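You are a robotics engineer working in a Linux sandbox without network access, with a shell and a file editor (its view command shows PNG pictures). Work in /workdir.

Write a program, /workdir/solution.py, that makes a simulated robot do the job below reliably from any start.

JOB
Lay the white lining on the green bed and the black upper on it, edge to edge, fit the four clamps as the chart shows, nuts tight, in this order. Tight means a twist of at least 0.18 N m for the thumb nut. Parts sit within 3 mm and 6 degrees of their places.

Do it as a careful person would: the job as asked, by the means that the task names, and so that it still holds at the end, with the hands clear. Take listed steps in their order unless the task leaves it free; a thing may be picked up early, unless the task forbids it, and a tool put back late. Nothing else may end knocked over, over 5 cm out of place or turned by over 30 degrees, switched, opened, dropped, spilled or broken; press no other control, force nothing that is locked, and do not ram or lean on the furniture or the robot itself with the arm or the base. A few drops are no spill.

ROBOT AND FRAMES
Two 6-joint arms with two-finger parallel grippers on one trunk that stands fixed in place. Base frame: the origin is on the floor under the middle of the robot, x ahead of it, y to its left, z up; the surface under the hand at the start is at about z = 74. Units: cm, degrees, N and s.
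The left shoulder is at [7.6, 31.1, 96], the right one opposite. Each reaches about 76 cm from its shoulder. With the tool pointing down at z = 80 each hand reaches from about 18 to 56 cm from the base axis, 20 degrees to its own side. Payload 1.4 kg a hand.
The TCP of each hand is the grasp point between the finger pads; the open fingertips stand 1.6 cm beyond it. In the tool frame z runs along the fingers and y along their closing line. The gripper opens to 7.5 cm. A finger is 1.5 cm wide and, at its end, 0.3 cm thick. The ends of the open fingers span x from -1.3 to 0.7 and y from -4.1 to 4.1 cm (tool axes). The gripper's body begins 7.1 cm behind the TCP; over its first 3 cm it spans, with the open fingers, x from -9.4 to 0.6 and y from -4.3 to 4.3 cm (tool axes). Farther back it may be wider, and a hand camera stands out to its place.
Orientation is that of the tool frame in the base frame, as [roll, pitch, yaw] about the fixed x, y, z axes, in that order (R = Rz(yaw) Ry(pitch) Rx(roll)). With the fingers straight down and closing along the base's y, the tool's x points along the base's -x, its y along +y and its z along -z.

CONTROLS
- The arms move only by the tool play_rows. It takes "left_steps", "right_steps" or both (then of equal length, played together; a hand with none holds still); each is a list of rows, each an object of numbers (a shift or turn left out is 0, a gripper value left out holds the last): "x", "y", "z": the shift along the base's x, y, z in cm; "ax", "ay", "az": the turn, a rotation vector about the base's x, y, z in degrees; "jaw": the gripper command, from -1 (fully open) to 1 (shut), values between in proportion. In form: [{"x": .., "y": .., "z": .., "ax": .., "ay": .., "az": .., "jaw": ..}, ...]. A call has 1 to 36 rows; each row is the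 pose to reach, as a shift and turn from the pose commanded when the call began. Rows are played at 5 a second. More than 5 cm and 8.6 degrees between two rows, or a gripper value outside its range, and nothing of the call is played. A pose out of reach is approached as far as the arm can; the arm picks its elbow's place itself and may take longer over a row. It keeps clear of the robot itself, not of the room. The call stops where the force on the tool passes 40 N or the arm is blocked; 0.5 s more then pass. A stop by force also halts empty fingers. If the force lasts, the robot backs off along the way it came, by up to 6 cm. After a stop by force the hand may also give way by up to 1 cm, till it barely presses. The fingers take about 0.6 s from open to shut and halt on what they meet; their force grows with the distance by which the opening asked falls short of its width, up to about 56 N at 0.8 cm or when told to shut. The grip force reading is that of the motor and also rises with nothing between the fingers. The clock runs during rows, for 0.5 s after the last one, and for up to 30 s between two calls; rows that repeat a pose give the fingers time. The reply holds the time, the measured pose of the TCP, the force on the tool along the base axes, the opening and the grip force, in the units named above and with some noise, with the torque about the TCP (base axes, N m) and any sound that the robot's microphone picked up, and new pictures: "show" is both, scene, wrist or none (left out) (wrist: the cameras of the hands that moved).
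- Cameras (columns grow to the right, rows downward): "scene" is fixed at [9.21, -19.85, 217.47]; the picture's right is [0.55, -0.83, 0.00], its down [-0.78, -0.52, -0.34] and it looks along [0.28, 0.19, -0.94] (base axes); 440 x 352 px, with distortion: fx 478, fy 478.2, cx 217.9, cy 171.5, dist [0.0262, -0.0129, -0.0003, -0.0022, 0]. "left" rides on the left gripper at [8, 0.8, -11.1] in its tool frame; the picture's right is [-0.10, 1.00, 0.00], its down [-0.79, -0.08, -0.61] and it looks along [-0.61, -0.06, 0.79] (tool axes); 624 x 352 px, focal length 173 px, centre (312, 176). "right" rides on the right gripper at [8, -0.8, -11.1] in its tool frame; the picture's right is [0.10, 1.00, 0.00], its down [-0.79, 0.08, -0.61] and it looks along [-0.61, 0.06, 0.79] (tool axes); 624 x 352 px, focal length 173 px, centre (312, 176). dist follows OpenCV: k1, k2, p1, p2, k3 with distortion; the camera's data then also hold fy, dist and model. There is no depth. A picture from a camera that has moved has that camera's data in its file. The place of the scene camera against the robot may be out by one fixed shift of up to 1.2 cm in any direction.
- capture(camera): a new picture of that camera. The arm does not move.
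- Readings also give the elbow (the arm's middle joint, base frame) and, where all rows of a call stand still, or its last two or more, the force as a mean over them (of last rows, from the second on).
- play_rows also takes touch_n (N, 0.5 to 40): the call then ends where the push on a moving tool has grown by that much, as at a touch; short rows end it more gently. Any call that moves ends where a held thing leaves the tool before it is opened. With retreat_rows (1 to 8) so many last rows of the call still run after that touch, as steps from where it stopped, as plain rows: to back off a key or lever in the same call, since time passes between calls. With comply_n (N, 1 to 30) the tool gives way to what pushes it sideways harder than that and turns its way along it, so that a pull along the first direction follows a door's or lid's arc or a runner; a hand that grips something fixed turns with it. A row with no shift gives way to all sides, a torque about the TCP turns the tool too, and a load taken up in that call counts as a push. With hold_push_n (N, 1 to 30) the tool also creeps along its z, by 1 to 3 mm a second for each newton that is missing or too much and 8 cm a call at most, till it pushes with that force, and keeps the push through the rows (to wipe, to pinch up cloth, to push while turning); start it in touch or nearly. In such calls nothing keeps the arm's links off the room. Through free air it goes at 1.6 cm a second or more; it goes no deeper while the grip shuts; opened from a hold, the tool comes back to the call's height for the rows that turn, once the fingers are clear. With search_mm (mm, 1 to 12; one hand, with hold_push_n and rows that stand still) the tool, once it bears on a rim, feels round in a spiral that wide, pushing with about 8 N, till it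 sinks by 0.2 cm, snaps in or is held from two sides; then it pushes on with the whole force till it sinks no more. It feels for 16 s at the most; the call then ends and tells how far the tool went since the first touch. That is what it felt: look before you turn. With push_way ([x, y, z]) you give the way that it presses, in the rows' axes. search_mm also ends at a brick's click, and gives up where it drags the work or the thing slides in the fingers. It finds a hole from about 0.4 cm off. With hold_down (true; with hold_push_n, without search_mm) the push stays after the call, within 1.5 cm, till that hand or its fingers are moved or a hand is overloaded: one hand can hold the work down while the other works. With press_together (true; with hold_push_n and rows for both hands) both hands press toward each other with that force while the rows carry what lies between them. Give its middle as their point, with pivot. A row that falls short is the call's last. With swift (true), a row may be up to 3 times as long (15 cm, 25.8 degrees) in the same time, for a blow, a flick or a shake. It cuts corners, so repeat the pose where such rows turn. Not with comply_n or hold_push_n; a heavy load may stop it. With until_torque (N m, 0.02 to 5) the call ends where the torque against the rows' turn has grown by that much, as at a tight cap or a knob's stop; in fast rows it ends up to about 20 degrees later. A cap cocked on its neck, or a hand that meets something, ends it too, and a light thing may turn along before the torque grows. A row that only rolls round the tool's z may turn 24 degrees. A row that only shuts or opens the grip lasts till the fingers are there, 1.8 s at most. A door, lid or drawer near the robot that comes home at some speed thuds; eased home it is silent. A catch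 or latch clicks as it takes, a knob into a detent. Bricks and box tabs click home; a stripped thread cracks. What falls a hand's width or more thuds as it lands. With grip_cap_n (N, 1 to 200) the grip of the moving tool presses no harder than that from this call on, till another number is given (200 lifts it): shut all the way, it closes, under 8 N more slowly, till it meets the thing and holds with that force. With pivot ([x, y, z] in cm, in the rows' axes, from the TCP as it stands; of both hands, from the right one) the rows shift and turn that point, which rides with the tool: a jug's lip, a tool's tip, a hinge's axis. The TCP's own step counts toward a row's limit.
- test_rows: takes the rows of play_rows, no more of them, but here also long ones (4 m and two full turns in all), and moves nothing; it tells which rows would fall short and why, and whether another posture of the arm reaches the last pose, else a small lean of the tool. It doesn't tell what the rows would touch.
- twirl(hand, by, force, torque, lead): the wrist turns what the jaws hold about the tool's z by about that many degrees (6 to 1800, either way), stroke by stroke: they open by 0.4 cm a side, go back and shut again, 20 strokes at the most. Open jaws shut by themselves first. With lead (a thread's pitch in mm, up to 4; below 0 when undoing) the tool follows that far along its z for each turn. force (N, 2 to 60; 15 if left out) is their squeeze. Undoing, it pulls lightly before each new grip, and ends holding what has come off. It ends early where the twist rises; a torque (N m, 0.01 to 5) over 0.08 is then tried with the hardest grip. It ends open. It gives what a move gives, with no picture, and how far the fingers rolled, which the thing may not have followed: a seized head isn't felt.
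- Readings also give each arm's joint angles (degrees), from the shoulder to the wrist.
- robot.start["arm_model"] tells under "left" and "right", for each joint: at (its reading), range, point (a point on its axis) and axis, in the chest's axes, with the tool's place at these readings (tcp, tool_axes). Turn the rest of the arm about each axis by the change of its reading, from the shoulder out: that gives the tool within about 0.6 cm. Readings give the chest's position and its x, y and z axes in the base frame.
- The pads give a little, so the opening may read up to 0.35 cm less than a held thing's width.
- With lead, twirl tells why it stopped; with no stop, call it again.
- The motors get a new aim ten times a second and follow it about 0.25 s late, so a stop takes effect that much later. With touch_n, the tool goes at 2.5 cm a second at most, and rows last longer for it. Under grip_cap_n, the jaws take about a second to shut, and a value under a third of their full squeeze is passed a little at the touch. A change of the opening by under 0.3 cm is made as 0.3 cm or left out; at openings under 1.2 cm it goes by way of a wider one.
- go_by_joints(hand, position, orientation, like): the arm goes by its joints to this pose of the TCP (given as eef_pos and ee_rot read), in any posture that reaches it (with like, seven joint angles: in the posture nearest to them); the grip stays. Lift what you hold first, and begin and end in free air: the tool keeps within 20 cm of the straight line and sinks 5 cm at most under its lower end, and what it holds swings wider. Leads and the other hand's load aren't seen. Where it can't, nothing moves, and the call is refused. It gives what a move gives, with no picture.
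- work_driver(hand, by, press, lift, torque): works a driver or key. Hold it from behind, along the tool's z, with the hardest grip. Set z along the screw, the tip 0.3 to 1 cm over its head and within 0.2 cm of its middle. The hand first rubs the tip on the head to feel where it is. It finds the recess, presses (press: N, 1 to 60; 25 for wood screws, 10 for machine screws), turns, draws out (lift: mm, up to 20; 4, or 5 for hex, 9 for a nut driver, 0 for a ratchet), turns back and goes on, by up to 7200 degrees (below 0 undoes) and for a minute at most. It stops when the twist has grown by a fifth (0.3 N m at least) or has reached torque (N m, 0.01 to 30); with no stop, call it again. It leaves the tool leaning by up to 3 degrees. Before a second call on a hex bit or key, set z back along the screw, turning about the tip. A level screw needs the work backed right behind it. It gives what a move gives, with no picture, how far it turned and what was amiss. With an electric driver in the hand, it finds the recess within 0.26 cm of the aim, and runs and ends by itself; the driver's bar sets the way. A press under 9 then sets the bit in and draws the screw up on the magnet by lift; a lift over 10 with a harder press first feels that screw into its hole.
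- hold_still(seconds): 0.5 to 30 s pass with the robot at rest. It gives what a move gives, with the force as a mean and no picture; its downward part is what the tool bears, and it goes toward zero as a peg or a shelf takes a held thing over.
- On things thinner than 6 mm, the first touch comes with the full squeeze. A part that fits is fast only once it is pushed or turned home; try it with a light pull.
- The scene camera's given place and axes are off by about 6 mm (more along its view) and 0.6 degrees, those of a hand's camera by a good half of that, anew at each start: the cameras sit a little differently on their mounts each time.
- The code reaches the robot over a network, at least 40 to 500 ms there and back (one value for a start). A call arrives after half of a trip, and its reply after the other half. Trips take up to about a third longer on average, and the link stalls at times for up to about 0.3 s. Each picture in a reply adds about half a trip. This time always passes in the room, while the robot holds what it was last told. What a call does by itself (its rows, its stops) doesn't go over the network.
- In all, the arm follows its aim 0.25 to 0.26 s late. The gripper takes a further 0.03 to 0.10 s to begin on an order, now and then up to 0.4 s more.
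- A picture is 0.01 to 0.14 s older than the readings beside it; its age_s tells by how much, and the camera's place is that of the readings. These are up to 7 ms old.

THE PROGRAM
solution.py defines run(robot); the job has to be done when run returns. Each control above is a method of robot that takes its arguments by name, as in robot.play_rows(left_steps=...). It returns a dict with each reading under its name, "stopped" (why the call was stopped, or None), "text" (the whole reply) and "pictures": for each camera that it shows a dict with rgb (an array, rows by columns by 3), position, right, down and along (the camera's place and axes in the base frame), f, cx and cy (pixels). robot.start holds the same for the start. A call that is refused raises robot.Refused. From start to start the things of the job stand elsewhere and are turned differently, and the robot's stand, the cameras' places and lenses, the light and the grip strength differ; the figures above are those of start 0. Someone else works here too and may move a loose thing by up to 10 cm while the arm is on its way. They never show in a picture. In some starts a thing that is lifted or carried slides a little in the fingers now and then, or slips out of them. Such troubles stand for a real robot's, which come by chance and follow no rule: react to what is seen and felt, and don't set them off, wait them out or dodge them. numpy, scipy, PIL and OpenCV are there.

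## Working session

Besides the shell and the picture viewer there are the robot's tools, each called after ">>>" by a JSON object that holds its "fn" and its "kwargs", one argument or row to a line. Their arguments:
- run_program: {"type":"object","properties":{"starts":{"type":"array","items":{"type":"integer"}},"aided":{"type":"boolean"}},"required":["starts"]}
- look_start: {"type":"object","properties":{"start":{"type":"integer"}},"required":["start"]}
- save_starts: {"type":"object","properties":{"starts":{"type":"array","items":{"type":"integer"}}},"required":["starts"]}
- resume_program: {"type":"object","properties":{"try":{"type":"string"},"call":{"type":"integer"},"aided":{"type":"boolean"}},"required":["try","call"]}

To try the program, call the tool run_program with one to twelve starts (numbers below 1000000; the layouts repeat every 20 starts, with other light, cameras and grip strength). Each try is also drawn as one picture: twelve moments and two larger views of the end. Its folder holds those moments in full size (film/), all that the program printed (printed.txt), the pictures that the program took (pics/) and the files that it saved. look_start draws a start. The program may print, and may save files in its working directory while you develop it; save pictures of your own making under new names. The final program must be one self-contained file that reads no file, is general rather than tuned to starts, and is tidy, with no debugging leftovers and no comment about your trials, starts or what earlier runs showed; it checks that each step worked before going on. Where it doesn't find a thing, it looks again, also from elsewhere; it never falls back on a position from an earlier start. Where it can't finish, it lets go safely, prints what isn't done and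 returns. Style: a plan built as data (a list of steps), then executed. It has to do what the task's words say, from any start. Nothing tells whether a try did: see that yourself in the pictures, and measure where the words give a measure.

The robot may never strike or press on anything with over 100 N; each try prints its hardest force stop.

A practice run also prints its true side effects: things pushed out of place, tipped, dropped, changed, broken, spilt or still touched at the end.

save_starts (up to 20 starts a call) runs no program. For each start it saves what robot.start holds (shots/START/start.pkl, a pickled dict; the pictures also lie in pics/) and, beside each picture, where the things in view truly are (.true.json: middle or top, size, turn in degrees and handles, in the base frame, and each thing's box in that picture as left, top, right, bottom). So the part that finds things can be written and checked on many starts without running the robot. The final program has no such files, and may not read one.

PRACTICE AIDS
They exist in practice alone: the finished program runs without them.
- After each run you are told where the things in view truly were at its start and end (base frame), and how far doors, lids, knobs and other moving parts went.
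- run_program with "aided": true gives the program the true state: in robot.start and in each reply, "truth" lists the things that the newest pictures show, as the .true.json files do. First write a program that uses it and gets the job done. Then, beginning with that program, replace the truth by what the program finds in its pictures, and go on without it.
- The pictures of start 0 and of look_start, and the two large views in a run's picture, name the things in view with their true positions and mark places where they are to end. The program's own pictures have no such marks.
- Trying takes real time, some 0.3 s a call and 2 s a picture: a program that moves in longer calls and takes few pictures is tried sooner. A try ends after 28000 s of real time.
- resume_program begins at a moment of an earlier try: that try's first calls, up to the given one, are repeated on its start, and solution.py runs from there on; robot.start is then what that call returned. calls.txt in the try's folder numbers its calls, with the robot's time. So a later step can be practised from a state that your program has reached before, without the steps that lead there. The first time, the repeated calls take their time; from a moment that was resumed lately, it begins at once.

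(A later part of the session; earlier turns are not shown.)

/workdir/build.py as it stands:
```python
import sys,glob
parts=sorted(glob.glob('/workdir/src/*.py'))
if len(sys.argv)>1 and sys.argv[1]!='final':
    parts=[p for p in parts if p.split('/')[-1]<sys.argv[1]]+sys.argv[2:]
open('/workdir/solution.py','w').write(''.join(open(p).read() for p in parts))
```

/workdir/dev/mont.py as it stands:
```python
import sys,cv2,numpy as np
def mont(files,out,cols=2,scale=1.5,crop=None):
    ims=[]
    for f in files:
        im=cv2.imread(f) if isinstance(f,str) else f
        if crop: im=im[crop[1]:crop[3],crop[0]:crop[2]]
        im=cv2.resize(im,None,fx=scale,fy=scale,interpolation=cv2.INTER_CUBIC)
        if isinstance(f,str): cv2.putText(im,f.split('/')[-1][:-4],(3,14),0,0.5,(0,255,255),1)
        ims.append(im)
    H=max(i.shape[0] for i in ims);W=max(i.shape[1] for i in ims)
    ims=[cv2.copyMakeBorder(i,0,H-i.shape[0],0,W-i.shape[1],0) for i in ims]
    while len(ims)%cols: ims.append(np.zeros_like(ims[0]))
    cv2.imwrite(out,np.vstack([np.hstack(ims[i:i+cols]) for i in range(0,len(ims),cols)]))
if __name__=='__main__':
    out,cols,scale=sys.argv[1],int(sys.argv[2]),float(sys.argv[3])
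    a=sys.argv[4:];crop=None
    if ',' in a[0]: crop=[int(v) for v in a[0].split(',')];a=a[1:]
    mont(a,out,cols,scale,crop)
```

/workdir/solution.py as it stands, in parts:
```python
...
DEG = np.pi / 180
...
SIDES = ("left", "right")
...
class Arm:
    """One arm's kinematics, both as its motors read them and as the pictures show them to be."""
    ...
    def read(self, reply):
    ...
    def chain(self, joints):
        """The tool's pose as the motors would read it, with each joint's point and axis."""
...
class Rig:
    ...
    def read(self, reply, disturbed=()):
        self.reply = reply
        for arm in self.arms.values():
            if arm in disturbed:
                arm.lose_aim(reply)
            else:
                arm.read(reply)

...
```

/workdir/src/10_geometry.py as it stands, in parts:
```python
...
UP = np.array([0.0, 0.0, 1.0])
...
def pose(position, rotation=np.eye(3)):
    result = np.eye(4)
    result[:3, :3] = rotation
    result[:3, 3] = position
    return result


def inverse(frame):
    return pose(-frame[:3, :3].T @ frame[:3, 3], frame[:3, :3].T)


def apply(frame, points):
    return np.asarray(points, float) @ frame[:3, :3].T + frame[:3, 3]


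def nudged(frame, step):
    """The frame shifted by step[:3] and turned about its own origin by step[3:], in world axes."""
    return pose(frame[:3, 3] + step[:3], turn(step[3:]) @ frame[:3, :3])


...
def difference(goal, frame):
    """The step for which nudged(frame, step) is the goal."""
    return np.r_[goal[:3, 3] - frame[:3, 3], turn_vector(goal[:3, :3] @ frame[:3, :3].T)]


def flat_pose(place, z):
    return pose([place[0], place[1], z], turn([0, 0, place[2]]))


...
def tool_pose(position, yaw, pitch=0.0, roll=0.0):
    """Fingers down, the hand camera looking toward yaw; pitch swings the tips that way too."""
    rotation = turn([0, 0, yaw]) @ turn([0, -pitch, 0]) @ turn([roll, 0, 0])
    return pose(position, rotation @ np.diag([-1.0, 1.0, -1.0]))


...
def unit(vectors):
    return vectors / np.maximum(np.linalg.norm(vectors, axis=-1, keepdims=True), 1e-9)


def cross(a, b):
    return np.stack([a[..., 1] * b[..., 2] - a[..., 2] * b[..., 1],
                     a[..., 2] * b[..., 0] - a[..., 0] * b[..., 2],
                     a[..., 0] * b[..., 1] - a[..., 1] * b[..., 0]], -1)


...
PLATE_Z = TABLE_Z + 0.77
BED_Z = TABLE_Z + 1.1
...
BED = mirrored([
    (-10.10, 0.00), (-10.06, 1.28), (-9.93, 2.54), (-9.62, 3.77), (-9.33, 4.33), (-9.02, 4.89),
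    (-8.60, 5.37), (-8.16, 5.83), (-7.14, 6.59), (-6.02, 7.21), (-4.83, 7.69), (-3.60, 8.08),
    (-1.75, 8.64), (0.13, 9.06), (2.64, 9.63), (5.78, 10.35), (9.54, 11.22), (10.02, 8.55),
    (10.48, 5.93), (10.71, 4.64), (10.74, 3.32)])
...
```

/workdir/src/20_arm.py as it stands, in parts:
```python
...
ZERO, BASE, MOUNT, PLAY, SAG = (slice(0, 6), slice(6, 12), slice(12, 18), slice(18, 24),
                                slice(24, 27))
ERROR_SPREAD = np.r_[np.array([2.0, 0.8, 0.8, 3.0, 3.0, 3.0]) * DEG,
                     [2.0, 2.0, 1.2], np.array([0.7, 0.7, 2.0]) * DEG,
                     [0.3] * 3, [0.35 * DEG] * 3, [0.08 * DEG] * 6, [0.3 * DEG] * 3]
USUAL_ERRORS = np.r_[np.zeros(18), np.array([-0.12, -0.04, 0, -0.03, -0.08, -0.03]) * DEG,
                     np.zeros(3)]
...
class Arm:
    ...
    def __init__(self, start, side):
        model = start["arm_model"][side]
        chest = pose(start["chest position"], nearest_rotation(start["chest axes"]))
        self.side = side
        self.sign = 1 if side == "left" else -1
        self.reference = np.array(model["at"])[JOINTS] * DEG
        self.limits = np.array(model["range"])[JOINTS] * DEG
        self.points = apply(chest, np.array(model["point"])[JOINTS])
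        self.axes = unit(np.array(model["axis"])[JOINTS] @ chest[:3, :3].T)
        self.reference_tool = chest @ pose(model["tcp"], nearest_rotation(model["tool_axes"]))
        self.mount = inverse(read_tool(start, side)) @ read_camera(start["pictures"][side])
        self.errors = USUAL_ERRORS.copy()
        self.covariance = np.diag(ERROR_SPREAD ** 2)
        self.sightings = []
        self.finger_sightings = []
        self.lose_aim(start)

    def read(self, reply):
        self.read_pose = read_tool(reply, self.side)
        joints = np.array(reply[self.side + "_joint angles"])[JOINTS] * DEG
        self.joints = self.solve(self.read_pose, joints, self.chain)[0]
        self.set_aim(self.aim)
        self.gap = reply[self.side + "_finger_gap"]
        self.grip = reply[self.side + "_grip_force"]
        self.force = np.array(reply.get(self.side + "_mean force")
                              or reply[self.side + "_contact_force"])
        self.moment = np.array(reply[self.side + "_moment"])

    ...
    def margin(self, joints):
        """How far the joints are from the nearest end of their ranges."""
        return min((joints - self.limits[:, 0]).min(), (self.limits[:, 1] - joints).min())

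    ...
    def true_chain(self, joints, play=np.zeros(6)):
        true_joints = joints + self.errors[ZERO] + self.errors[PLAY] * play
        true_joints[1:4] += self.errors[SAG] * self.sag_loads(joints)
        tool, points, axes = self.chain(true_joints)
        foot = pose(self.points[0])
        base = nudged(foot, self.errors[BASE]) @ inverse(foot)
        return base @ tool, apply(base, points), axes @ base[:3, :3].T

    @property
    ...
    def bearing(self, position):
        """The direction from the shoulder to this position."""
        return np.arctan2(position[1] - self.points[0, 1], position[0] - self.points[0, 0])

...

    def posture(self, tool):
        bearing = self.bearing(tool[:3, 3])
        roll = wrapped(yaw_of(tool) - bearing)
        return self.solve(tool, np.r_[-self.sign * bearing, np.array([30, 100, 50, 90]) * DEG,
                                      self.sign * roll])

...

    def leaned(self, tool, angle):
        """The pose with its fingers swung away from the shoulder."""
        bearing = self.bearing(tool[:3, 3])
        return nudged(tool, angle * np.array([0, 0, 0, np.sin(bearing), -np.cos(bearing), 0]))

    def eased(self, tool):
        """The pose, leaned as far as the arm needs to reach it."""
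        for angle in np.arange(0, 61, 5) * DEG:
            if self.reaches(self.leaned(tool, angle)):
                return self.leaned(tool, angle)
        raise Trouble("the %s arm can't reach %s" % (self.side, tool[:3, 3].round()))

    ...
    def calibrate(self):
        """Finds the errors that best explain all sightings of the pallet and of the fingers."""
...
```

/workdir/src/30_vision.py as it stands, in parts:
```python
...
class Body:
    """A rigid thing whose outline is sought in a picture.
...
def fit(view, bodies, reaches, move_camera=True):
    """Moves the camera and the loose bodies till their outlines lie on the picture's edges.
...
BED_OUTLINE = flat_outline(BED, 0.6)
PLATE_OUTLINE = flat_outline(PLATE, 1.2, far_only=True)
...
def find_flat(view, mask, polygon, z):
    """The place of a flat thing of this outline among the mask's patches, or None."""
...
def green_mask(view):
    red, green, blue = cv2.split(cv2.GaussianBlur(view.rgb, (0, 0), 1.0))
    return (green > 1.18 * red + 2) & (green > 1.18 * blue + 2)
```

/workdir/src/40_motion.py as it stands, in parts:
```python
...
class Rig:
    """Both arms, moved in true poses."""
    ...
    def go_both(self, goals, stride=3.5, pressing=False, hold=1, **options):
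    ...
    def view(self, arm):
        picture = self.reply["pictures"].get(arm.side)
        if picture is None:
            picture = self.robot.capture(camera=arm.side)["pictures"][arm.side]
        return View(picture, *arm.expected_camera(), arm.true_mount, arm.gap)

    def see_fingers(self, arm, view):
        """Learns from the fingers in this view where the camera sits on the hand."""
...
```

View /workdir/v/m.png

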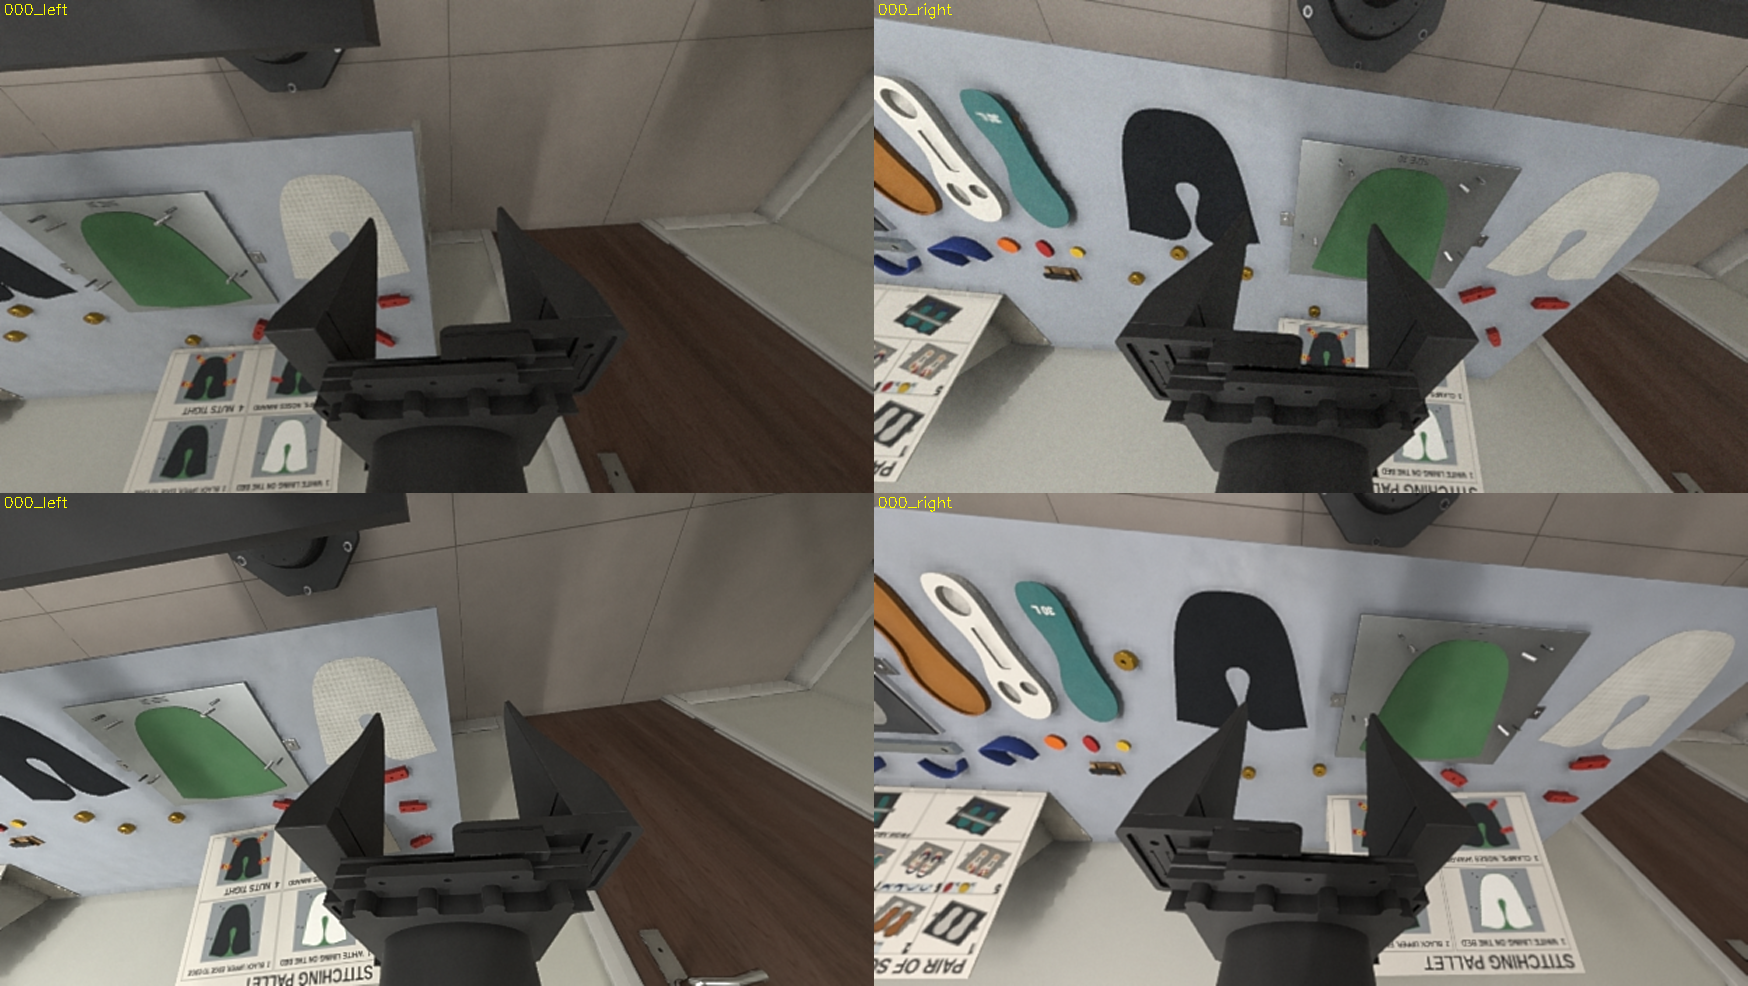

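```bash
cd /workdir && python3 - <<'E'
import pickle,numpy as np,glob
exec(''.join(open(p).read() for p in sorted(glob.glob('src/*.py'))[:4]))
np.set_printoptions(precision=3,suppress=True,linewidth=200)
for S in (0,7):
  st=pickle.load(open(f'shots/{S}/start.pkl','rb'))
  for side in SIDES:
    a=Arm(st,side)
    print(side,'limits',(a.limits/DEG).round().tolist())
    for q in ([0,0,0,0,90,0],[0,0,90,0,90,0],[20,30,60,40,60,30]):
        T,p,ax=a.chain(np.array(q)*DEG);print(q);print(np.hstack([p,ax]));print(T[:3])
    if S==7:break
for S in range(20):
    st=pickle.load(open(f'shots/{S}/start.pkl','rb'));print(S,st['left_eef_pos'],st['right_eef_pos'],st['left_ee_rot'],st['chest position'])
E
```

```text
left limits [[-148.0, 173.0], [-88.0, 118.0], [2.0, 175.0], [-88.0, 88.0], [2.0, 178.0], [-118.0, 118.0]]
[0, 0, 0, 0, 90, 0]
[[  5.998  30.002  91.92    0.      0.     -1.   ]
 [  7.995  30.004  96.01   -0.      1.      0.   ]
 [  7.996  30.005 122.414  -0.      1.      0.   ]
 [  1.999  29.999 146.916  -0.      1.     -0.   ]
 [ -1.951  30.004 154.32   -1.     -0.     -0.   ]
 [  1.995  30.    157.847   0.     -0.     -1.   ]]
[[  1.     -0.      0.      6.399]
 [  0.      1.      0.     29.999]
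 [ -0.     -0.      1.    170.945]]
[0, 0, 90, 0, 90, 0]
[[  5.998  30.002  91.92    0.      0.     -1.   ]
 [  7.995  30.004  96.01   -0.      1.      0.   ]
 [  7.996  30.005 122.414  -0.      1.      0.   ]
 [ 32.499  30.01  128.411  -0.      1.      0.   ]
 [ 39.903  30.019 132.361  -0.     -0.      1.   ]
 [ 43.429  30.014 128.415  -1.     -0.     -0.   ]]
[[ -0.     -0.      1.     56.527]
 [ -0.      1.      0.     30.016]
 [ -1.     -0.     -0.    124.012]]
[20, 30, 60, 40, 60, 30]
[[  5.998  30.002  91.92    0.      0.     -1.   ]
 [  7.875  29.321  96.01    0.342   0.94    0.   ]
 [ 20.284  24.81  118.876   0.342   0.94   -0.   ]
 [ 43.31   16.435 124.873   0.342   0.94   -0.   ]
 [ 51.029  13.635 123.14    0.604  -0.22    0.766]
 [ 50.238  12.041 118.156  -0.453   0.697   0.557]]
[[ -0.851   0.266   0.453  52.418]
 [ -0.151   0.701  -0.697   2.249]
 [ -0.503  -0.661  -0.557 108.652]]
right limits [[-148.0, 173.0], [-88.0, 118.0], [2.0, 175.0], [-88.0, 88.0], [2.0, 178.0], [-118.0, 118.0]]
[0, 0, 0, 0, 90, 0]
[[  6.022 -29.998  91.92    0.      0.      1.   ]
 [  8.024 -29.99   96.01   -0.      1.      0.   ]
 [  8.023 -29.996 122.414  -0.      1.      0.   ]
 [  2.028 -30.002 146.916  -0.      1.      0.   ]
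 [ -1.923 -29.998 154.314   1.      0.     -0.   ]
 [  2.031 -29.995 157.847   0.     -0.      1.   ]]
[[  1.     -0.001   0.      6.425]
 [  0.001   1.     -0.    -29.995]
 [ -0.      0.      1.    170.951]]
[0, 0, 90, 0, 90, 0]
[[  6.022 -29.998  91.92    0.      0.      1.   ]
 [  8.024 -29.99   96.01   -0.      1.      0.   ]
 [  8.023 -29.996 122.414  -0.      1.      0.   ]
 [ 32.525 -29.989 128.408  -0.      1.     -0.   ]
 [ 39.923 -29.98  132.359  -0.      0.     -1.   ]
 [ 43.456 -29.978 128.405   1.      0.     -0.   ]]
[[ -0.     -0.      1.     56.56 ]
 [  0.      1.      0.    -29.974]
 [ -1.      0.     -0.    124.011]]
[20, 30, 60, 40, 60, 30]
[[  6.022 -29.998  91.92    0.      0.      1.   ]
 [  7.901 -29.306  96.01   -0.342   0.94    0.   ]
 [ 20.305 -24.791 118.877  -0.342   0.94    0.   ]
 [ 43.328 -16.404 124.872  -0.342   0.94    0.   ]
 [ 51.036 -13.589 123.143  -0.604  -0.22   -0.766]
 [ 50.245 -11.996 118.147   0.452   0.697  -0.557]]
[[ -0.851  -0.266   0.452  52.431]
 [  0.151   0.701   0.697  -2.202]
 [ -0.503   0.661  -0.557 108.643]]
left limits [[-148.0, 173.0], [-88.0, 118.0], [2.0, 175.0], [-88.0, 88.0], [2.0, 178.0], [-118.0, 118.0]]
[0, 0, 0, 0, 90, 0]
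[[  6.01   30.01   91.92    0.      0.     -1.   ]
 [  8.009  30.012  96.01    0.      1.      0.   ]
 [  8.011  30.002 122.408   0.      1.     -0.   ]
 [  2.005  30.007 146.906   0.      1.      0.   ]
 [ -1.942  30.015 154.303  -1.      0.     -0.   ]
 [  2.006  30.013 157.837   0.      0.     -1.   ]]
[[  1.     -0.     -0.      6.402]
 [  0.      1.     -0.     30.011]
 [  0.      0.      1.    170.935]]
[0, 0, 90, 0, 90, 0]
[[  6.01   30.01   91.92    0.      0.     -1.   ]
 [  8.009  30.012  96.01    0.      1.      0.   ]
 [  8.011  30.002 122.408   0.      1.     -0.   ]
 [ 32.509  30.007 128.414   0.      1.     -0.   ]
 [ 39.906  30.015 132.361  -0.      0.      1.   ]
 [ 43.44   30.013 128.413  -1.      0.     -0.   ]]
[[  0.      0.      1.     56.539]
 [  0.      1.     -0.     30.01 ]
 [ -1.      0.      0.    124.017]]
[20, 30, 60, 40, 60, 30]
[[  6.01   30.01   91.92    0.      0.     -1.   ]
 [  7.889  29.328  96.01    0.342   0.94    0.   ]
 [ 20.291  24.804 118.87    0.342   0.94   -0.   ]
 [ 43.313  16.429 124.876   0.342   0.94    0.   ]
 [ 51.024  13.631 123.145   0.604  -0.22    0.766]
 [ 50.237  12.035 118.154  -0.452   0.697   0.557]]
[[ -0.851   0.266   0.452  52.42 ]
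 [ -0.151   0.701  -0.697   2.244]
 [ -0.503  -0.661  -0.557 108.654]]
0 [25.85, 47.19, 96.53] [30.66, -13.81, 96.69] [179.4, -0.9, -179.7] [0.01, -0.0, 96.01]
1 [31.18, 12.31, 99.36] [25.01, -47.79, 100.31] [-179.4, 1.0, 179.8] [0.01, -0.02, 95.98]
2 [29.99, 40.39, 96.54] [32.97, -21.72, 96.61] [179.3, -0.2, -179.4] [-0.01, 0.02, 96.01]
3 [27.63, 44.33, 99.05] [32.73, -22.01, 96.66] [179.1, -0.4, -179.7] [-0.0, -0.01, 95.99]
4 [30.03, 39.37, 96.29] [31.45, -23.86, 96.58] [179.3, -1.0, -179.8] [0.0, -0.01, 96.0]
5 [26.37, 46.36, 101.33] [31.51, -10.85, 96.7] [180.0, 0.0, -179.8] [-0.01, 0.0, 96.01]
6 [25.4, 9.84, 101.12] [25.99, -46.86, 96.41] [-179.0, 0.1, 179.7] [-0.01, -0.02, 96.01]
7 [28.25, 43.23, 96.32] [23.47, -48.99, 96.21] [178.9, -0.7, -179.7] [0.01, 0.01, 96.01]
8 [29.59, 41.4, 100.61] [22.21, -50.38, 96.48] [179.5, 0.2, -179.5] [-0.0, -0.0, 96.0]
9 [25.75, 47.0, 96.51] [26.48, -45.79, 96.48] [179.2, -0.5, -179.7] [0.0, -0.01, 96.01]
10 [33.8, 20.88, 96.68] [32.28, -9.16, 96.62] [179.7, 0.7, 179.9] [0.02, -0.03, 95.99]
11 [27.42, 2.38, 96.76] [33.72, -26.8, 96.62] [-179.8, 1.0, 179.8] [-0.01, 0.01, 95.99]
12 [28.21, 43.12, 96.5] [34.71, -18.89, 96.61] [-179.9, -1.1, -179.8] [-0.01, -0.0, 96.01]
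13 [25.89, 47.07, 100.23] [31.75, -10.23, 96.75] [179.7, 0.2, -179.7] [0.0, 0.01, 95.99]
14 [27.1, 3.36, 99.34] [33.33, -20.59, 96.68] [-179.0, 0.2, 179.8] [-0.0, 0.01, 96.01]
15 [25.71, 47.33, 101.19] [27.01, -45.39, 96.45] [179.4, -0.1, -179.6] [-0.01, -0.01, 96.02]
16 [25.15, 10.32, 101.48] [26.25, -45.89, 96.48] [-179.1, 0.0, 179.9] [0.01, -0.01, 96.0]
17 [24.87, 48.4, 96.46] [27.21, -44.2, 96.3] [179.4, -0.4, -179.5] [-0.01, 0.0, 96.01]
18 [31.76, 10.09, 96.72] [29.22, -16.08, 103.15] [-178.9, 0.4, 179.7] [0.01, -0.01, 96.02]
19 [25.35, 47.56, 98.47] [30.25, -14.19, 96.66] [179.0, -0.6, -179.8] [-0.01, 0.0, 96.0]
```

```bash
cd /workdir && python3 - <<'E'
import re
p='src/20_arm.py';s=open(p).read()
old=s[s.index("    def posture(self, tool):"):s.index("    def leaned(self")]
new='''    def postures(self, tools):
        """Joint readings for any number of poses, without play and sag; nan where too far."""
        tools = inverse(self.base) @ tools
        across, along = tools[..., :3, 0], tools[..., :3, 2]
        wrist = tools[..., :3, 3] - tools[..., :3, :3] @ self.wrist_to_tcp - self.points[0]
        outward = unit(wrist * [1, 1, 0])
        hinge = cross(UP, outward)
        pitch = np.arctan2((along * outward).sum(-1), along[..., 2]) % (2 * np.pi)
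        shoulder, upper, fore, link = self.links
        reach = (wrist[..., 2] + 1j * (wrist * outward).sum(-1)
                 - shoulder - link * np.exp(1j * pitch))
        cosine = (abs(reach) ** 2 - abs(upper) ** 2 - abs(fore) ** 2) / abs(2 * upper * fore)
        elbow = np.arccos(np.where(np.abs(cosine) < 0.985, cosine, np.nan)) - np.angle(fore)
        lift = np.angle(reach / (upper + fore * np.exp(1j * elbow)))
        unrolled = np.cos(pitch)[..., None] * outward - np.sin(pitch)[..., None] * UP
        roll = np.arctan2((cross(unrolled, across) * along).sum(-1), (unrolled * across).sum(-1))
        joints = [-self.sign * np.arctan2(outward[..., 1], outward[..., 0]), lift, elbow,
                  pitch - lift - elbow, np.arccos(-self.sign * (along * hinge).sum(-1)),
                  -self.sign * roll]
        return np.stack(joints, -1) - self.errors[ZERO]

    def reaches(self, tools, spare=3 * DEG):
        return self.margin(self.postures(tools)) > spare

'''
s=s.replace(old,new)
s=s.replace('''        return min((joints - self.limits[:, 0]).min(), (self.limits[:, 1] - joints).min())''','''        return np.minimum(joints - self.limits[:, 0], self.limits[:, 1] - joints).min(-1)''')
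s=s.replace('''        foot = pose(self.points[0])
        base = nudged(foot, self.errors[BASE]) @ inverse(foot)
        return base @ tool, apply(base, points), axes @ base[:3, :3].T
''','''        base = self.base
        return base @ tool, apply(base, points), axes @ base[:3, :3].T

    @property
    def base(self):
        foot = pose(self.points[0])
        return nudged(foot, self.errors[BASE]) @ inverse(foot)
''')
s=s.replace('''        self.errors = USUAL_ERRORS.copy()
''','''        self.measure_links()
        self.errors = USUAL_ERRORS.copy()
''')
s=s.replace('''    def read(self, reply):
        self.read_pose''','''    def measure_links(self):
        """The links of the upright arm, as height + 1j * reach, and the TCP from the wrist."""
        tool, points, _ = self.chain(np.array([0, 0, 0, 0, 90, 0]) * DEG)
        wrist = np.r_[points[5, :2], points[4, 2]]
        steps = np.diff(np.vstack([points[:4], wrist]), axis=0)
        self.links = steps[:, 2] + 1j * steps[:, 0]
        self.wrist_to_tcp = -apply(inverse(tool), wrist)

    def read(self, reply):
        self.read_pose''')
open(p,'w').write(s)
E
python3 - <<'E'
import pickle,numpy as np,glob,time
exec(''.join(open(p).read() for p in sorted(glob.glob('/workdir/src/*.py'))[:4]))
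np.set_printoptions(precision=3,suppress=True,linewidth=200)
st=pickle.load(open(f'/workdir/shots/0/start.pkl','rb'))
for side in SIDES:
    a=Arm(st,side);a.errors[:12]=np.random.randn(12)*ERROR_SPREAD[:12];print(a.links,a.wrist_to_tcp)
    Q=np.array([[20,30,60,40,60,30],[-30,60,80,30,110,-100],[40,80,40,10,90,0]])*DEG
    T=np.array([a.true_chain(q)[0] for q in Q]);print((a.postures(T)-Q)/DEG,a.reaches(T),a.reaches(T[0]))
    for r in (48,50,60,66,69,70,71,72):
        print(r,[p for p in range(0,70,2) if a.reaches(tool_pose(a.points[0]*[1,1,0]+[r,0,75.3],0,p*DEG))][:1],end=' ')
    print()
E
```

```text
[ 4.09 +1.997j 26.404+0.001j 24.502-5.997j  7.404-0.004j] [ 4.404 -0.003 16.625]
[[-0.019 -0.004  0.001  0.003  0.002  0.003]
 [-0.019  0.005 -0.004 -0.003  0.002  0.005]
 [-0.019  0.003 -0.006  0.003  0.003  0.005]] [ True  True  True] True
48 [0] 50 [0] 60 [22] 66 [38] 69 [46] 70 [48] 71 [52] 72 [56] 
[ 4.09 +2.002j 26.404-0.001j 24.503-5.995j  7.398+0.003j] [ 4.392 -0.002 16.638]
[[ 0.03  -0.002  0.004 -0.     0.006  0.01 ]
 [ 0.029  0.002 -0.005  0.014  0.004  0.011]
 [ 0.029 -0.    -0.001  0.006  0.004  0.007]] [ True  True  True] True
48 [0] 50 [0] 60 [18] 66 [32] 69 [40] 70 [42] 71 [44] 72 [48] <string>:333: RuntimeWarning: invalid value encountered in scalar divide
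```

```bash
cd /workdir && python3 - <<'E'
p='src/20_arm.py';s=open(p).read()
s=s.replace("elbow = np.arccos(np.where(np.abs(cosine) < 0.985, cosine, np.nan)) - np.angle(fore)","elbow = np.arccos(np.clip(cosine, -1, 1)) - np.angle(fore)")
s=s.replace("        return np.stack(joints, -1) - self.errors[ZERO]\n","        return np.where(cosine[..., None] < 0.97, np.stack(joints, -1) - self.errors[ZERO], np.nan)\n")
s=s.replace("[2.0, 2.0, 1.2], np.array([0.7, 0.7, 2.0]) * DEG,","[3.5, 3.5, 1.2], np.array([0.7, 0.7, 4.0]) * DEG,")
open(p,'w').write(s)
E
cat > dev/survey.py <<'E'

import pickle,time,traceback
np.set_printoptions(precision=2,suppress=True,linewidth=200)
def out(*a):
    with open('out.txt','a') as f: print(*a,file=f)
def joint_way(arm,goal):
    q1=arm.postures(goal);q0=arm.joints;n=int(max(np.abs(q1-q0).max()/(9*DEG),1))+1
    return [arm.true_chain(q)[0] for q in np.linspace(q0,q1,n+1)[1:-1]]+[goal]
def run(robot):
    rig=Rig(robot);L,R=rig.arms['left'],rig.arms['right'];log=[]
    tr=robot.start['truth'];c=[t for t in tr if 'lining' in t['name']][0]['centre'];P=np.array([c[0]+2.5,c[1]-31.48,0])
    def look(arm,tag,first=False):
        v=rig.view(arm)
        if len(arm.finger_sightings)<4 and arm.gap>7: rig.see_fingers(arm,v);v=rig.view(arm)
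        e=dict(tag=tag,side=arm.side,pic=rig.reply['pictures'][arm.side],prior=v.camera,cov=v.covariance,mount=v.mount,gap=arm.gap,truth=rig.reply['truth'],P=P,joints=arm.joints,play=arm.play)
        if first:
            pl=find_flat(v,green_mask(v),BED,BED_Z);out('first',pl-P if pl is not None else None);v.camera=flat_pose(P,0)@inverse(flat_pose(pl,0))@v.camera
        b=[Body(flat_pose(P,BED_Z),BED_OUTLINE,'green'),Body(flat_pose(P,PLATE_Z),PLATE_OUTLINE,'steel')]
        C0=v.camera;cov=v.covariance
        fit(v,b[:1],(10,6,4) if first or len(arm.sightings)<3 else (4,));v.covariance=cov
        C,inf=fit(v,b,(3,2.5))
        if b[0].matched>20: arm.sightings.append((arm.joints,arm.play,C,inf));arm.calibrate()
        else: v.camera=C0
        d=difference(v.camera,C0);out(tag,arm.side,'t%.0f'%rig.reply['time_s'],d[:3],d[3:]/DEG,[(int(x.matched),int(x.in_view)) for x in b])
        e['cam']=v.camera;log.append(e)
    def go(goals,**o):
        ok=rig.go_both({a:joint_way(a,g) for a,g in goals.items()},stride=4.5,**o)
        if not ok: out('STOPPED',rig.reply['stopped'],rig.reply['text'][-300:])
    try:
        go({a:tool_pose([30,a.sign*28,96],0) for a in(L,R)},show='wrist')
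        for a in(L,R): look(a,'first',True)
        for a in(L,R):
            for k,(x,y,z,yaw,pi) in enumerate([(0,10,90,-10,0),(-3,8,84,-80,0)]):
                go({a:tool_pose([P[0]+x,P[1]+a.sign*y,z],a.sign*yaw*DEG,pi*DEG)},show='wrist');look(a,'cal')
            go({a:tool_pose([44,P[1]+a.sign*25,97],0,25*DEG)},show='wrist');look(a,'far')
        for k in range(2):
            for a,name in((L,'clamp'),(R,'nut')):
                ts=sorted([t for t in tr if name in t['name']],key=lambda t:-t['centre'][1]*a.sign)
                if len(ts)<=k: continue
                p=np.r_[ts[k]['centre'][:2],80.5];b=a.bearing(p)
                g=a.eased(tool_pose(p,b,20*DEG));m=a.eased(tool_pose(np.r_[a.points[0,:2]+38*np.array([np.cos(b),np.sin(b)]),86],b,20*DEG))
                go({a:m},gap=4.5);rig.go(a,g,show='wrist');look(a,'close '+name);rig.go(a,m)
        for a in(L,R): out(a.errors[ZERO]/DEG,a.errors[BASE][:3],a.errors[BASE][3:]/DEG,a.errors[MOUNT][:3])
    except Exception: out(traceback.format_exc())
    pickle.dump(dict(log=log,start=robot.start),open('views.pkl','wb'))
E
python3 build.py 50 dev/survey.py && python3 -c "import solution"
```

```text
(no output)
```

>>> {"fn": "run_program", "kwargs": {
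  "starts": [2,3],
  "aided": true
}}

```text
start 2: the program ran to its end; ended at 2 s after 1 calls; force stops 0; side effects: none; picture: runs/027_start2/film.png
truly, at the start (base frame, cm): junior lining middle [40.2, 21.0, 74.1], its own corners [[48.5, 10.1, 74.1], [48.5, 31.9, 74.1], [30.4, 25.8, 74.1], [30.4, 16.2, 74.1]], 100% lying open; junior upper middle [40.2, -42.0, 74.2], its own corners [[48.5, -52.9, 74.2], [48.5, -31.1, 74.2], [30.4, -37.2, 74.2], [30.4, -46.8, 74.2]], 100% lying open; finger clamp middle [59.7, -0.6, 74.8], turned -104.0 degrees; finger clamp middle [53.9, 18.8, 74.8], turned 162.0 degrees; finger clamp middle [74.8, 23.6, 74.8], turned 68.0 degrees; finger clamp middle [58.4, 11.9, 74.8], turned 11.0 degrees; thumb nut middle [69.1, -46.5, 74.7], turned 69.0 degrees; thumb nut middle [55.6, -29.5, 74.7], turned -82.0 degrees; thumb nut middle [54.4, -52.5, 74.7], turned 59.0 degrees; thumb nut middle [59.7, -22.3, 74.7], turned -123.0 degrees
truly, at the end (base frame, cm): junior lining middle [40.2, 21.0, 74.1], its own corners [[48.5, 10.1, 74.1], [48.5, 31.9, 74.1], [30.4, 25.8, 74.1], [30.4, 16.2, 74.1]], 100% lying open; junior upper middle [40.2, -42.0, 74.2], its own corners [[48.5, -52.9, 74.2], [48.5, -31.1, 74.2], [30.4, -37.2, 74.2], [30.4, -46.8, 74.2]], 100% lying open; finger clamp middle [59.7, -0.6, 74.8], turned -104.0 degrees; finger clamp middle [53.9, 18.8, 74.8], turned 162.0 degrees; finger clamp middle [74.8, 23.6, 74.8], turned 68.0 degrees; finger clamp middle [58.4, 11.9, 74.8], turned 11.0 degrees; thumb nut middle [69.1, -46.5, 74.7], turned 69.0 degrees; thumb nut middle [55.6, -29.5, 74.7], turned -82.0 degrees; thumb nut middle [54.4, -52.5, 74.7], turned 59.0 degrees; thumb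 nut middle [59.7, -22.3, 74.7], turned -123.0 degrees; left insole middle [39.3, -63.7, 75.2], turned -90.0 degrees; insole rest middle [39.3, -63.7, 74.5], turned -90.0 degrees

start 3: the program ran to its end; ended at 47 s after 19 calls; force stops 0; side effects: none; picture: runs/027_start3/film.png
truly, at the start (base frame, cm): junior lining middle [40.2, 31.0, 74.1], its own corners [[48.5, 20.1, 74.1], [48.5, 41.9, 74.1], [30.4, 35.8, 74.1], [30.4, 26.2, 74.1]], 100% lying open; junior upper middle [40.2, -32.0, 74.2], its own corners [[48.5, -42.9, 74.2], [48.5, -21.1, 74.2], [30.4, -27.2, 74.2], [30.4, -36.8, 74.2]], 100% lying open; finger clamp middle [58.0, 8.2, 74.8], turned 61.0 degrees; finger clamp middle [52.8, 32.3, 74.8], turned 101.0 degrees; finger clamp middle [76.4, 34.3, 74.8], turned -61.0 degrees; finger clamp middle [62.8, 34.7, 74.8], turned -92.0 degrees; thumb nut middle [38.6, -46.8, 74.7], turned -60.0 degrees; thumb nut middle [58.1, -18.2, 74.7], turned -63.0 degrees; thumb nut middle [59.8, -31.9, 74.7], turned -108.0 degrees; thumb nut middle [54.5, -37.0, 74.7], turned 166.0 degrees; left insole middle [39.3, -53.7, 75.2], turned -90.0 degrees; side pad middle [54.5, -53.5, 74.4], turned -90.0 degrees
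truly, at the end (base frame, cm): junior lining middle [40.2, 31.0, 74.1], its own corners [[48.5, 20.1, 74.1], [48.5, 41.9, 74.1], [30.4, 35.8, 74.1], [30.4, 26.2, 74.1]], 100% lying open; junior upper middle [40.2, -32.0, 74.2], its own corners [[48.5, -42.9, 74.2], [48.5, -21.1, 74.2], [30.4, -27.2, 74.2], [30.4, -36.8, 74.2]], 100% lying open; finger clamp middle [58.0, 8.2, 74.8], turned 61.0 degrees; finger clamp middle [52.8, 32.3, 74.8], turned 101.0 degrees; finger clamp middle [76.4, 34.3, 74.8], turned -61.0 degrees; finger clamp middle [62.8, 34.7, 74.8], turned -92.0 degrees; thumb nut middle [38.6, -46.8, 74.7], turned -60.0 degrees; thumb nut middle [58.1, -18.2, 74.7], turned -63.0 degrees; thumb nut middle [59.8, -31.9, 74.7], turned -108.0 degrees; thumb nut middle [54.5, -37.0, 74.7], turned 166.0 degrees; left insole middle [39.3, -53.7, 75.2], turned -90.0 degrees; side pad middle [54.5, -53.5, 74.4], turned -90.0 degrees; ball pad middle [54.5, -59.0, 74.4], turned -90.0 degrees; left midsole middle [39.3, -63.5, 74.7], turned -90.0 degrees; shank middle [60.7, -59.0, 75.2], turned 0.0 degrees; shank rest middle [60.7, -59.0, 74.5], turned -90.0 degrees
```

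```bash
cd /workdir && cat runs/027_start2/out.txt runs/027_start3/out.txt; python3 dev/mont.py v/m.png 3 1 runs/027_start2/pics/00[1]*t.png runs/027_start3/pics/0[0-9][0-9]_[lr]*t.png; ls runs/027_start3/pics/*.png
```

```text
first [-1.39  0.34  0.1 ]
first left t1 [-6.43 -1.24 -0.67] [ 0.85 -5.38  3.82] [(115, 117), (29, 40)]
first [-0.98 -1.72 -0.01]
first right t1 [-1.26 -1.58 -0.34] [ 2.57 -1.42 -0.99] [(95, 95), (27, 32)]
Traceback (most recent call last):
  File "solution.py", line 841, in run
    go({a:tool_pose([P[0]+x,P[1]+a.sign*y,z],a.sign*yaw*DEG,pi*DEG)},show='wrist');look(a,'cal')
    ~~^^^^^^^^^^^^^^^^^^^^^^^^^^^^^^^^^^^^^^^^^^^^^^^^^^^^^^^^^^^^^^^^^^^^^^^^^^^^
  File "solution.py", line 834, in go
    ok=rig.go_both({a:joint_way(a,g) for a,g in goals.items()},stride=4.5,**o)
                      ~~~~~~~~~^^^^^
  File "solution.py", line 814, in joint_way
    q1=arm.postures(goal);q0=arm.joints;n=int(max(np.abs(q1-q0).max()/(9*DEG),1))+1
                                          ~~~^^^^^^^^^^^^^^^^^^^^^^^^^^^^^^^^^^^^
ValueError: cannot convert float NaN to integer

first [ 1.63 -2.12  0.03]
first left t2 [ 0.88 -2.8   0.45] [ 2.76  0.44 -0.32] [(87, 88), (24, 30)]
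first [-0.82  0.27  0.  ]
first right t2 [-0.8   0.81 -0.49] [ 0.05 -0.38 -1.42] [(90, 90), (22, 31)]
cal left t4 [ 0.23  0.09 -0.25] [ 0.38 -0.16  0.13] [(103, 103), (48, 72)]
cal left t8 [ 0.02  0.02 -0.1 ] [-0.    0.15  0.03] [(68, 68), (20, 24)]
far left t12 [-0.06 -0.01 -0.04] [-0.33  0.34 -0.06] [(82, 82), (25, 37)]
cal right t14 [-0.04 -0.08  0.43] [-0.72 -0.04  0.16] [(102, 102), (65, 74)]
cal right t18 [-0.23  0.02  0.09] [-0.23  0.18  0.09] [(69, 69), (23, 24)]
far right t22 [-0.09  0.01 -0.14] [ 0.08  0.2  -0.01] [(82, 82), (27, 38)]
close clamp left t26 [0. 0. 0.] [0. 0. 0.] [(0, 0), (0, 0)]
close nut right t32 [0. 0. 0.] [0. 0. 0.] [(0, 0), (0, 0)]
close clamp left t38 [0. 0. 0.] [0. 0. 0.] [(0, 0), (0, 0)]
close nut right t45 [0. 0. 0.] [0. 0. 0.] [(0, 0), (5, 5)]
[ 0.09  0.66 -0.27  1.09  2.18 -1.39] [ 0.33 -0.47 -0.14] [ 0.21 -0.81 -0.34] [ 0.02 -0.23 -0.08]
[0.04 0.34 0.41 0.03 0.37 1.45] [ 0.41  0.05 -0.14] [-0.04 -0.77  0.15] [ 0.12  0.17 -0.21]
runs/027_start3/pics/000_left.png
runs/027_start3/pics/000_right.png
runs/027_start3/pics/000_scene.png
runs/027_start3/pics/001_left.png
runs/027_start3/pics/001_right.png
runs/027_start3/pics/002_left.png
runs/027_start3/pics/003_left.png
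runs/027_start3/pics/005_left.png
runs/027_start3/pics/006_right.png
runs/027_start3/pics/008_right.png
runs/027_start3/pics/009_right.png
runs/027_start3/pics/012_left.png
runs/027_start3/pics/016_right.png
runs/027_start3/pics/020_left.png
runs/027_start3/pics/024_right.png
```

View /workdir/v/m.png

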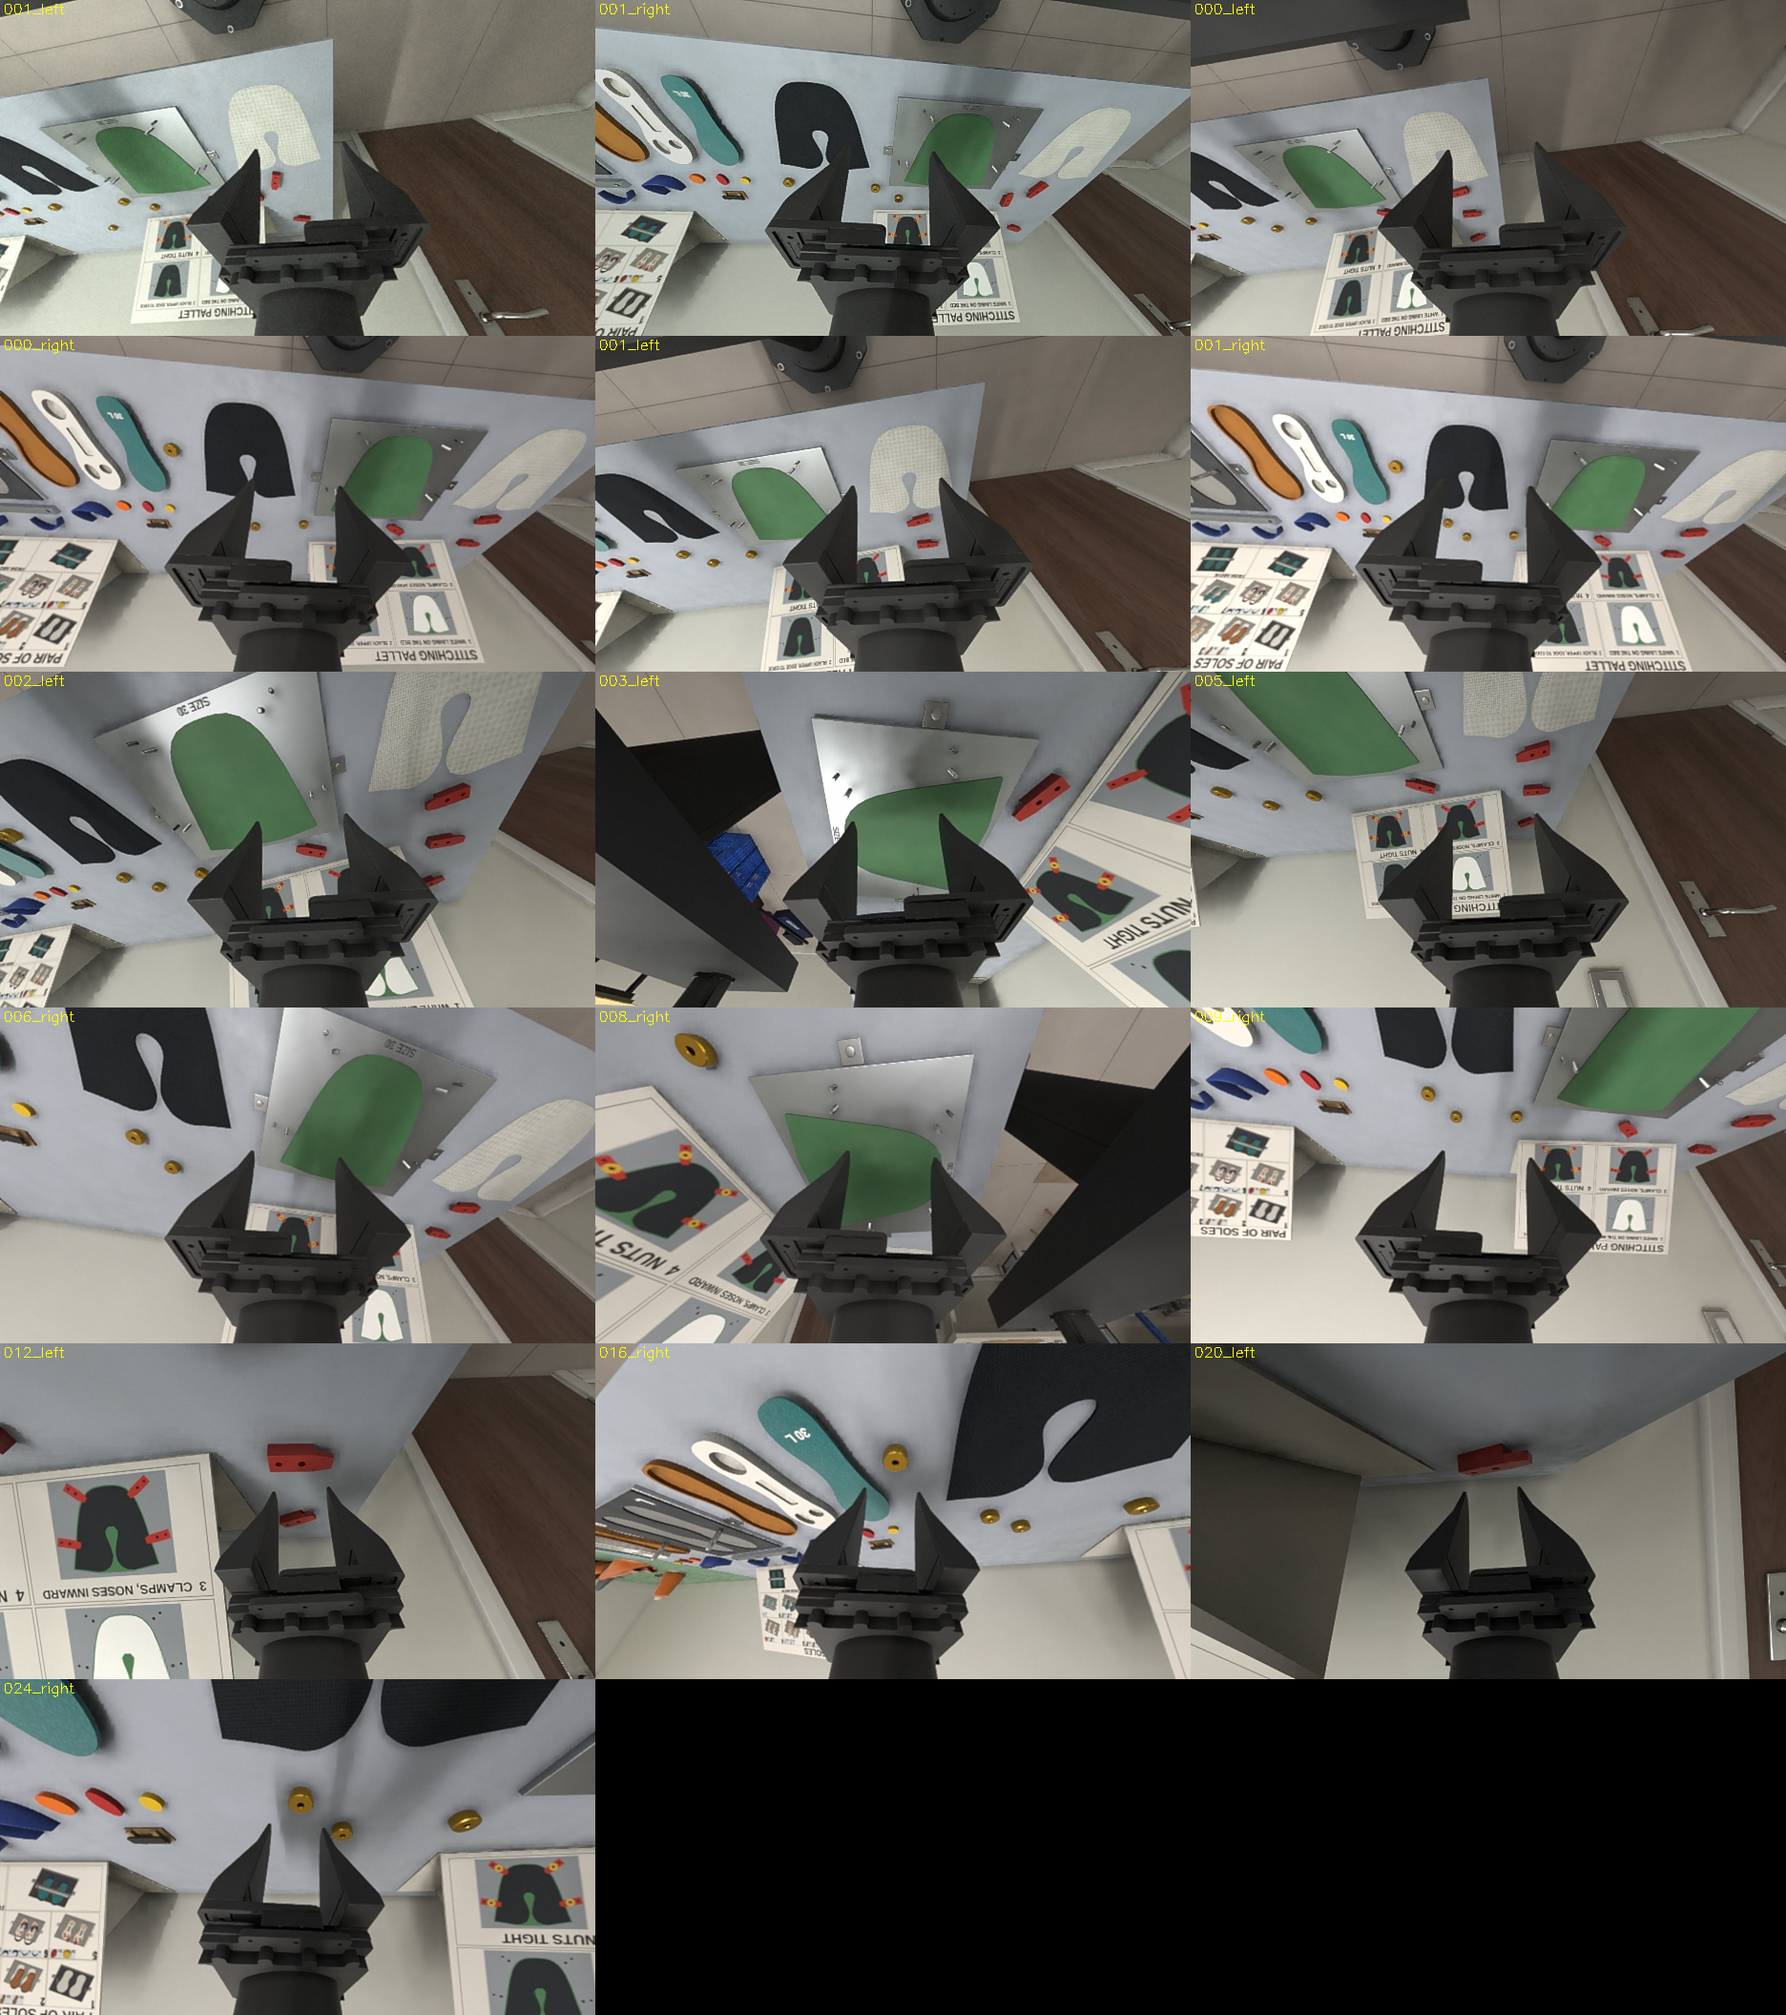

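```bash
cd /workdir && sed -i 's/{a:joint_way(a,g) for/{a:joint_way(a,a.eased(g)) for/' dev/survey.py && python3 build.py 50 dev/survey.py
```

```text
(no output)
```

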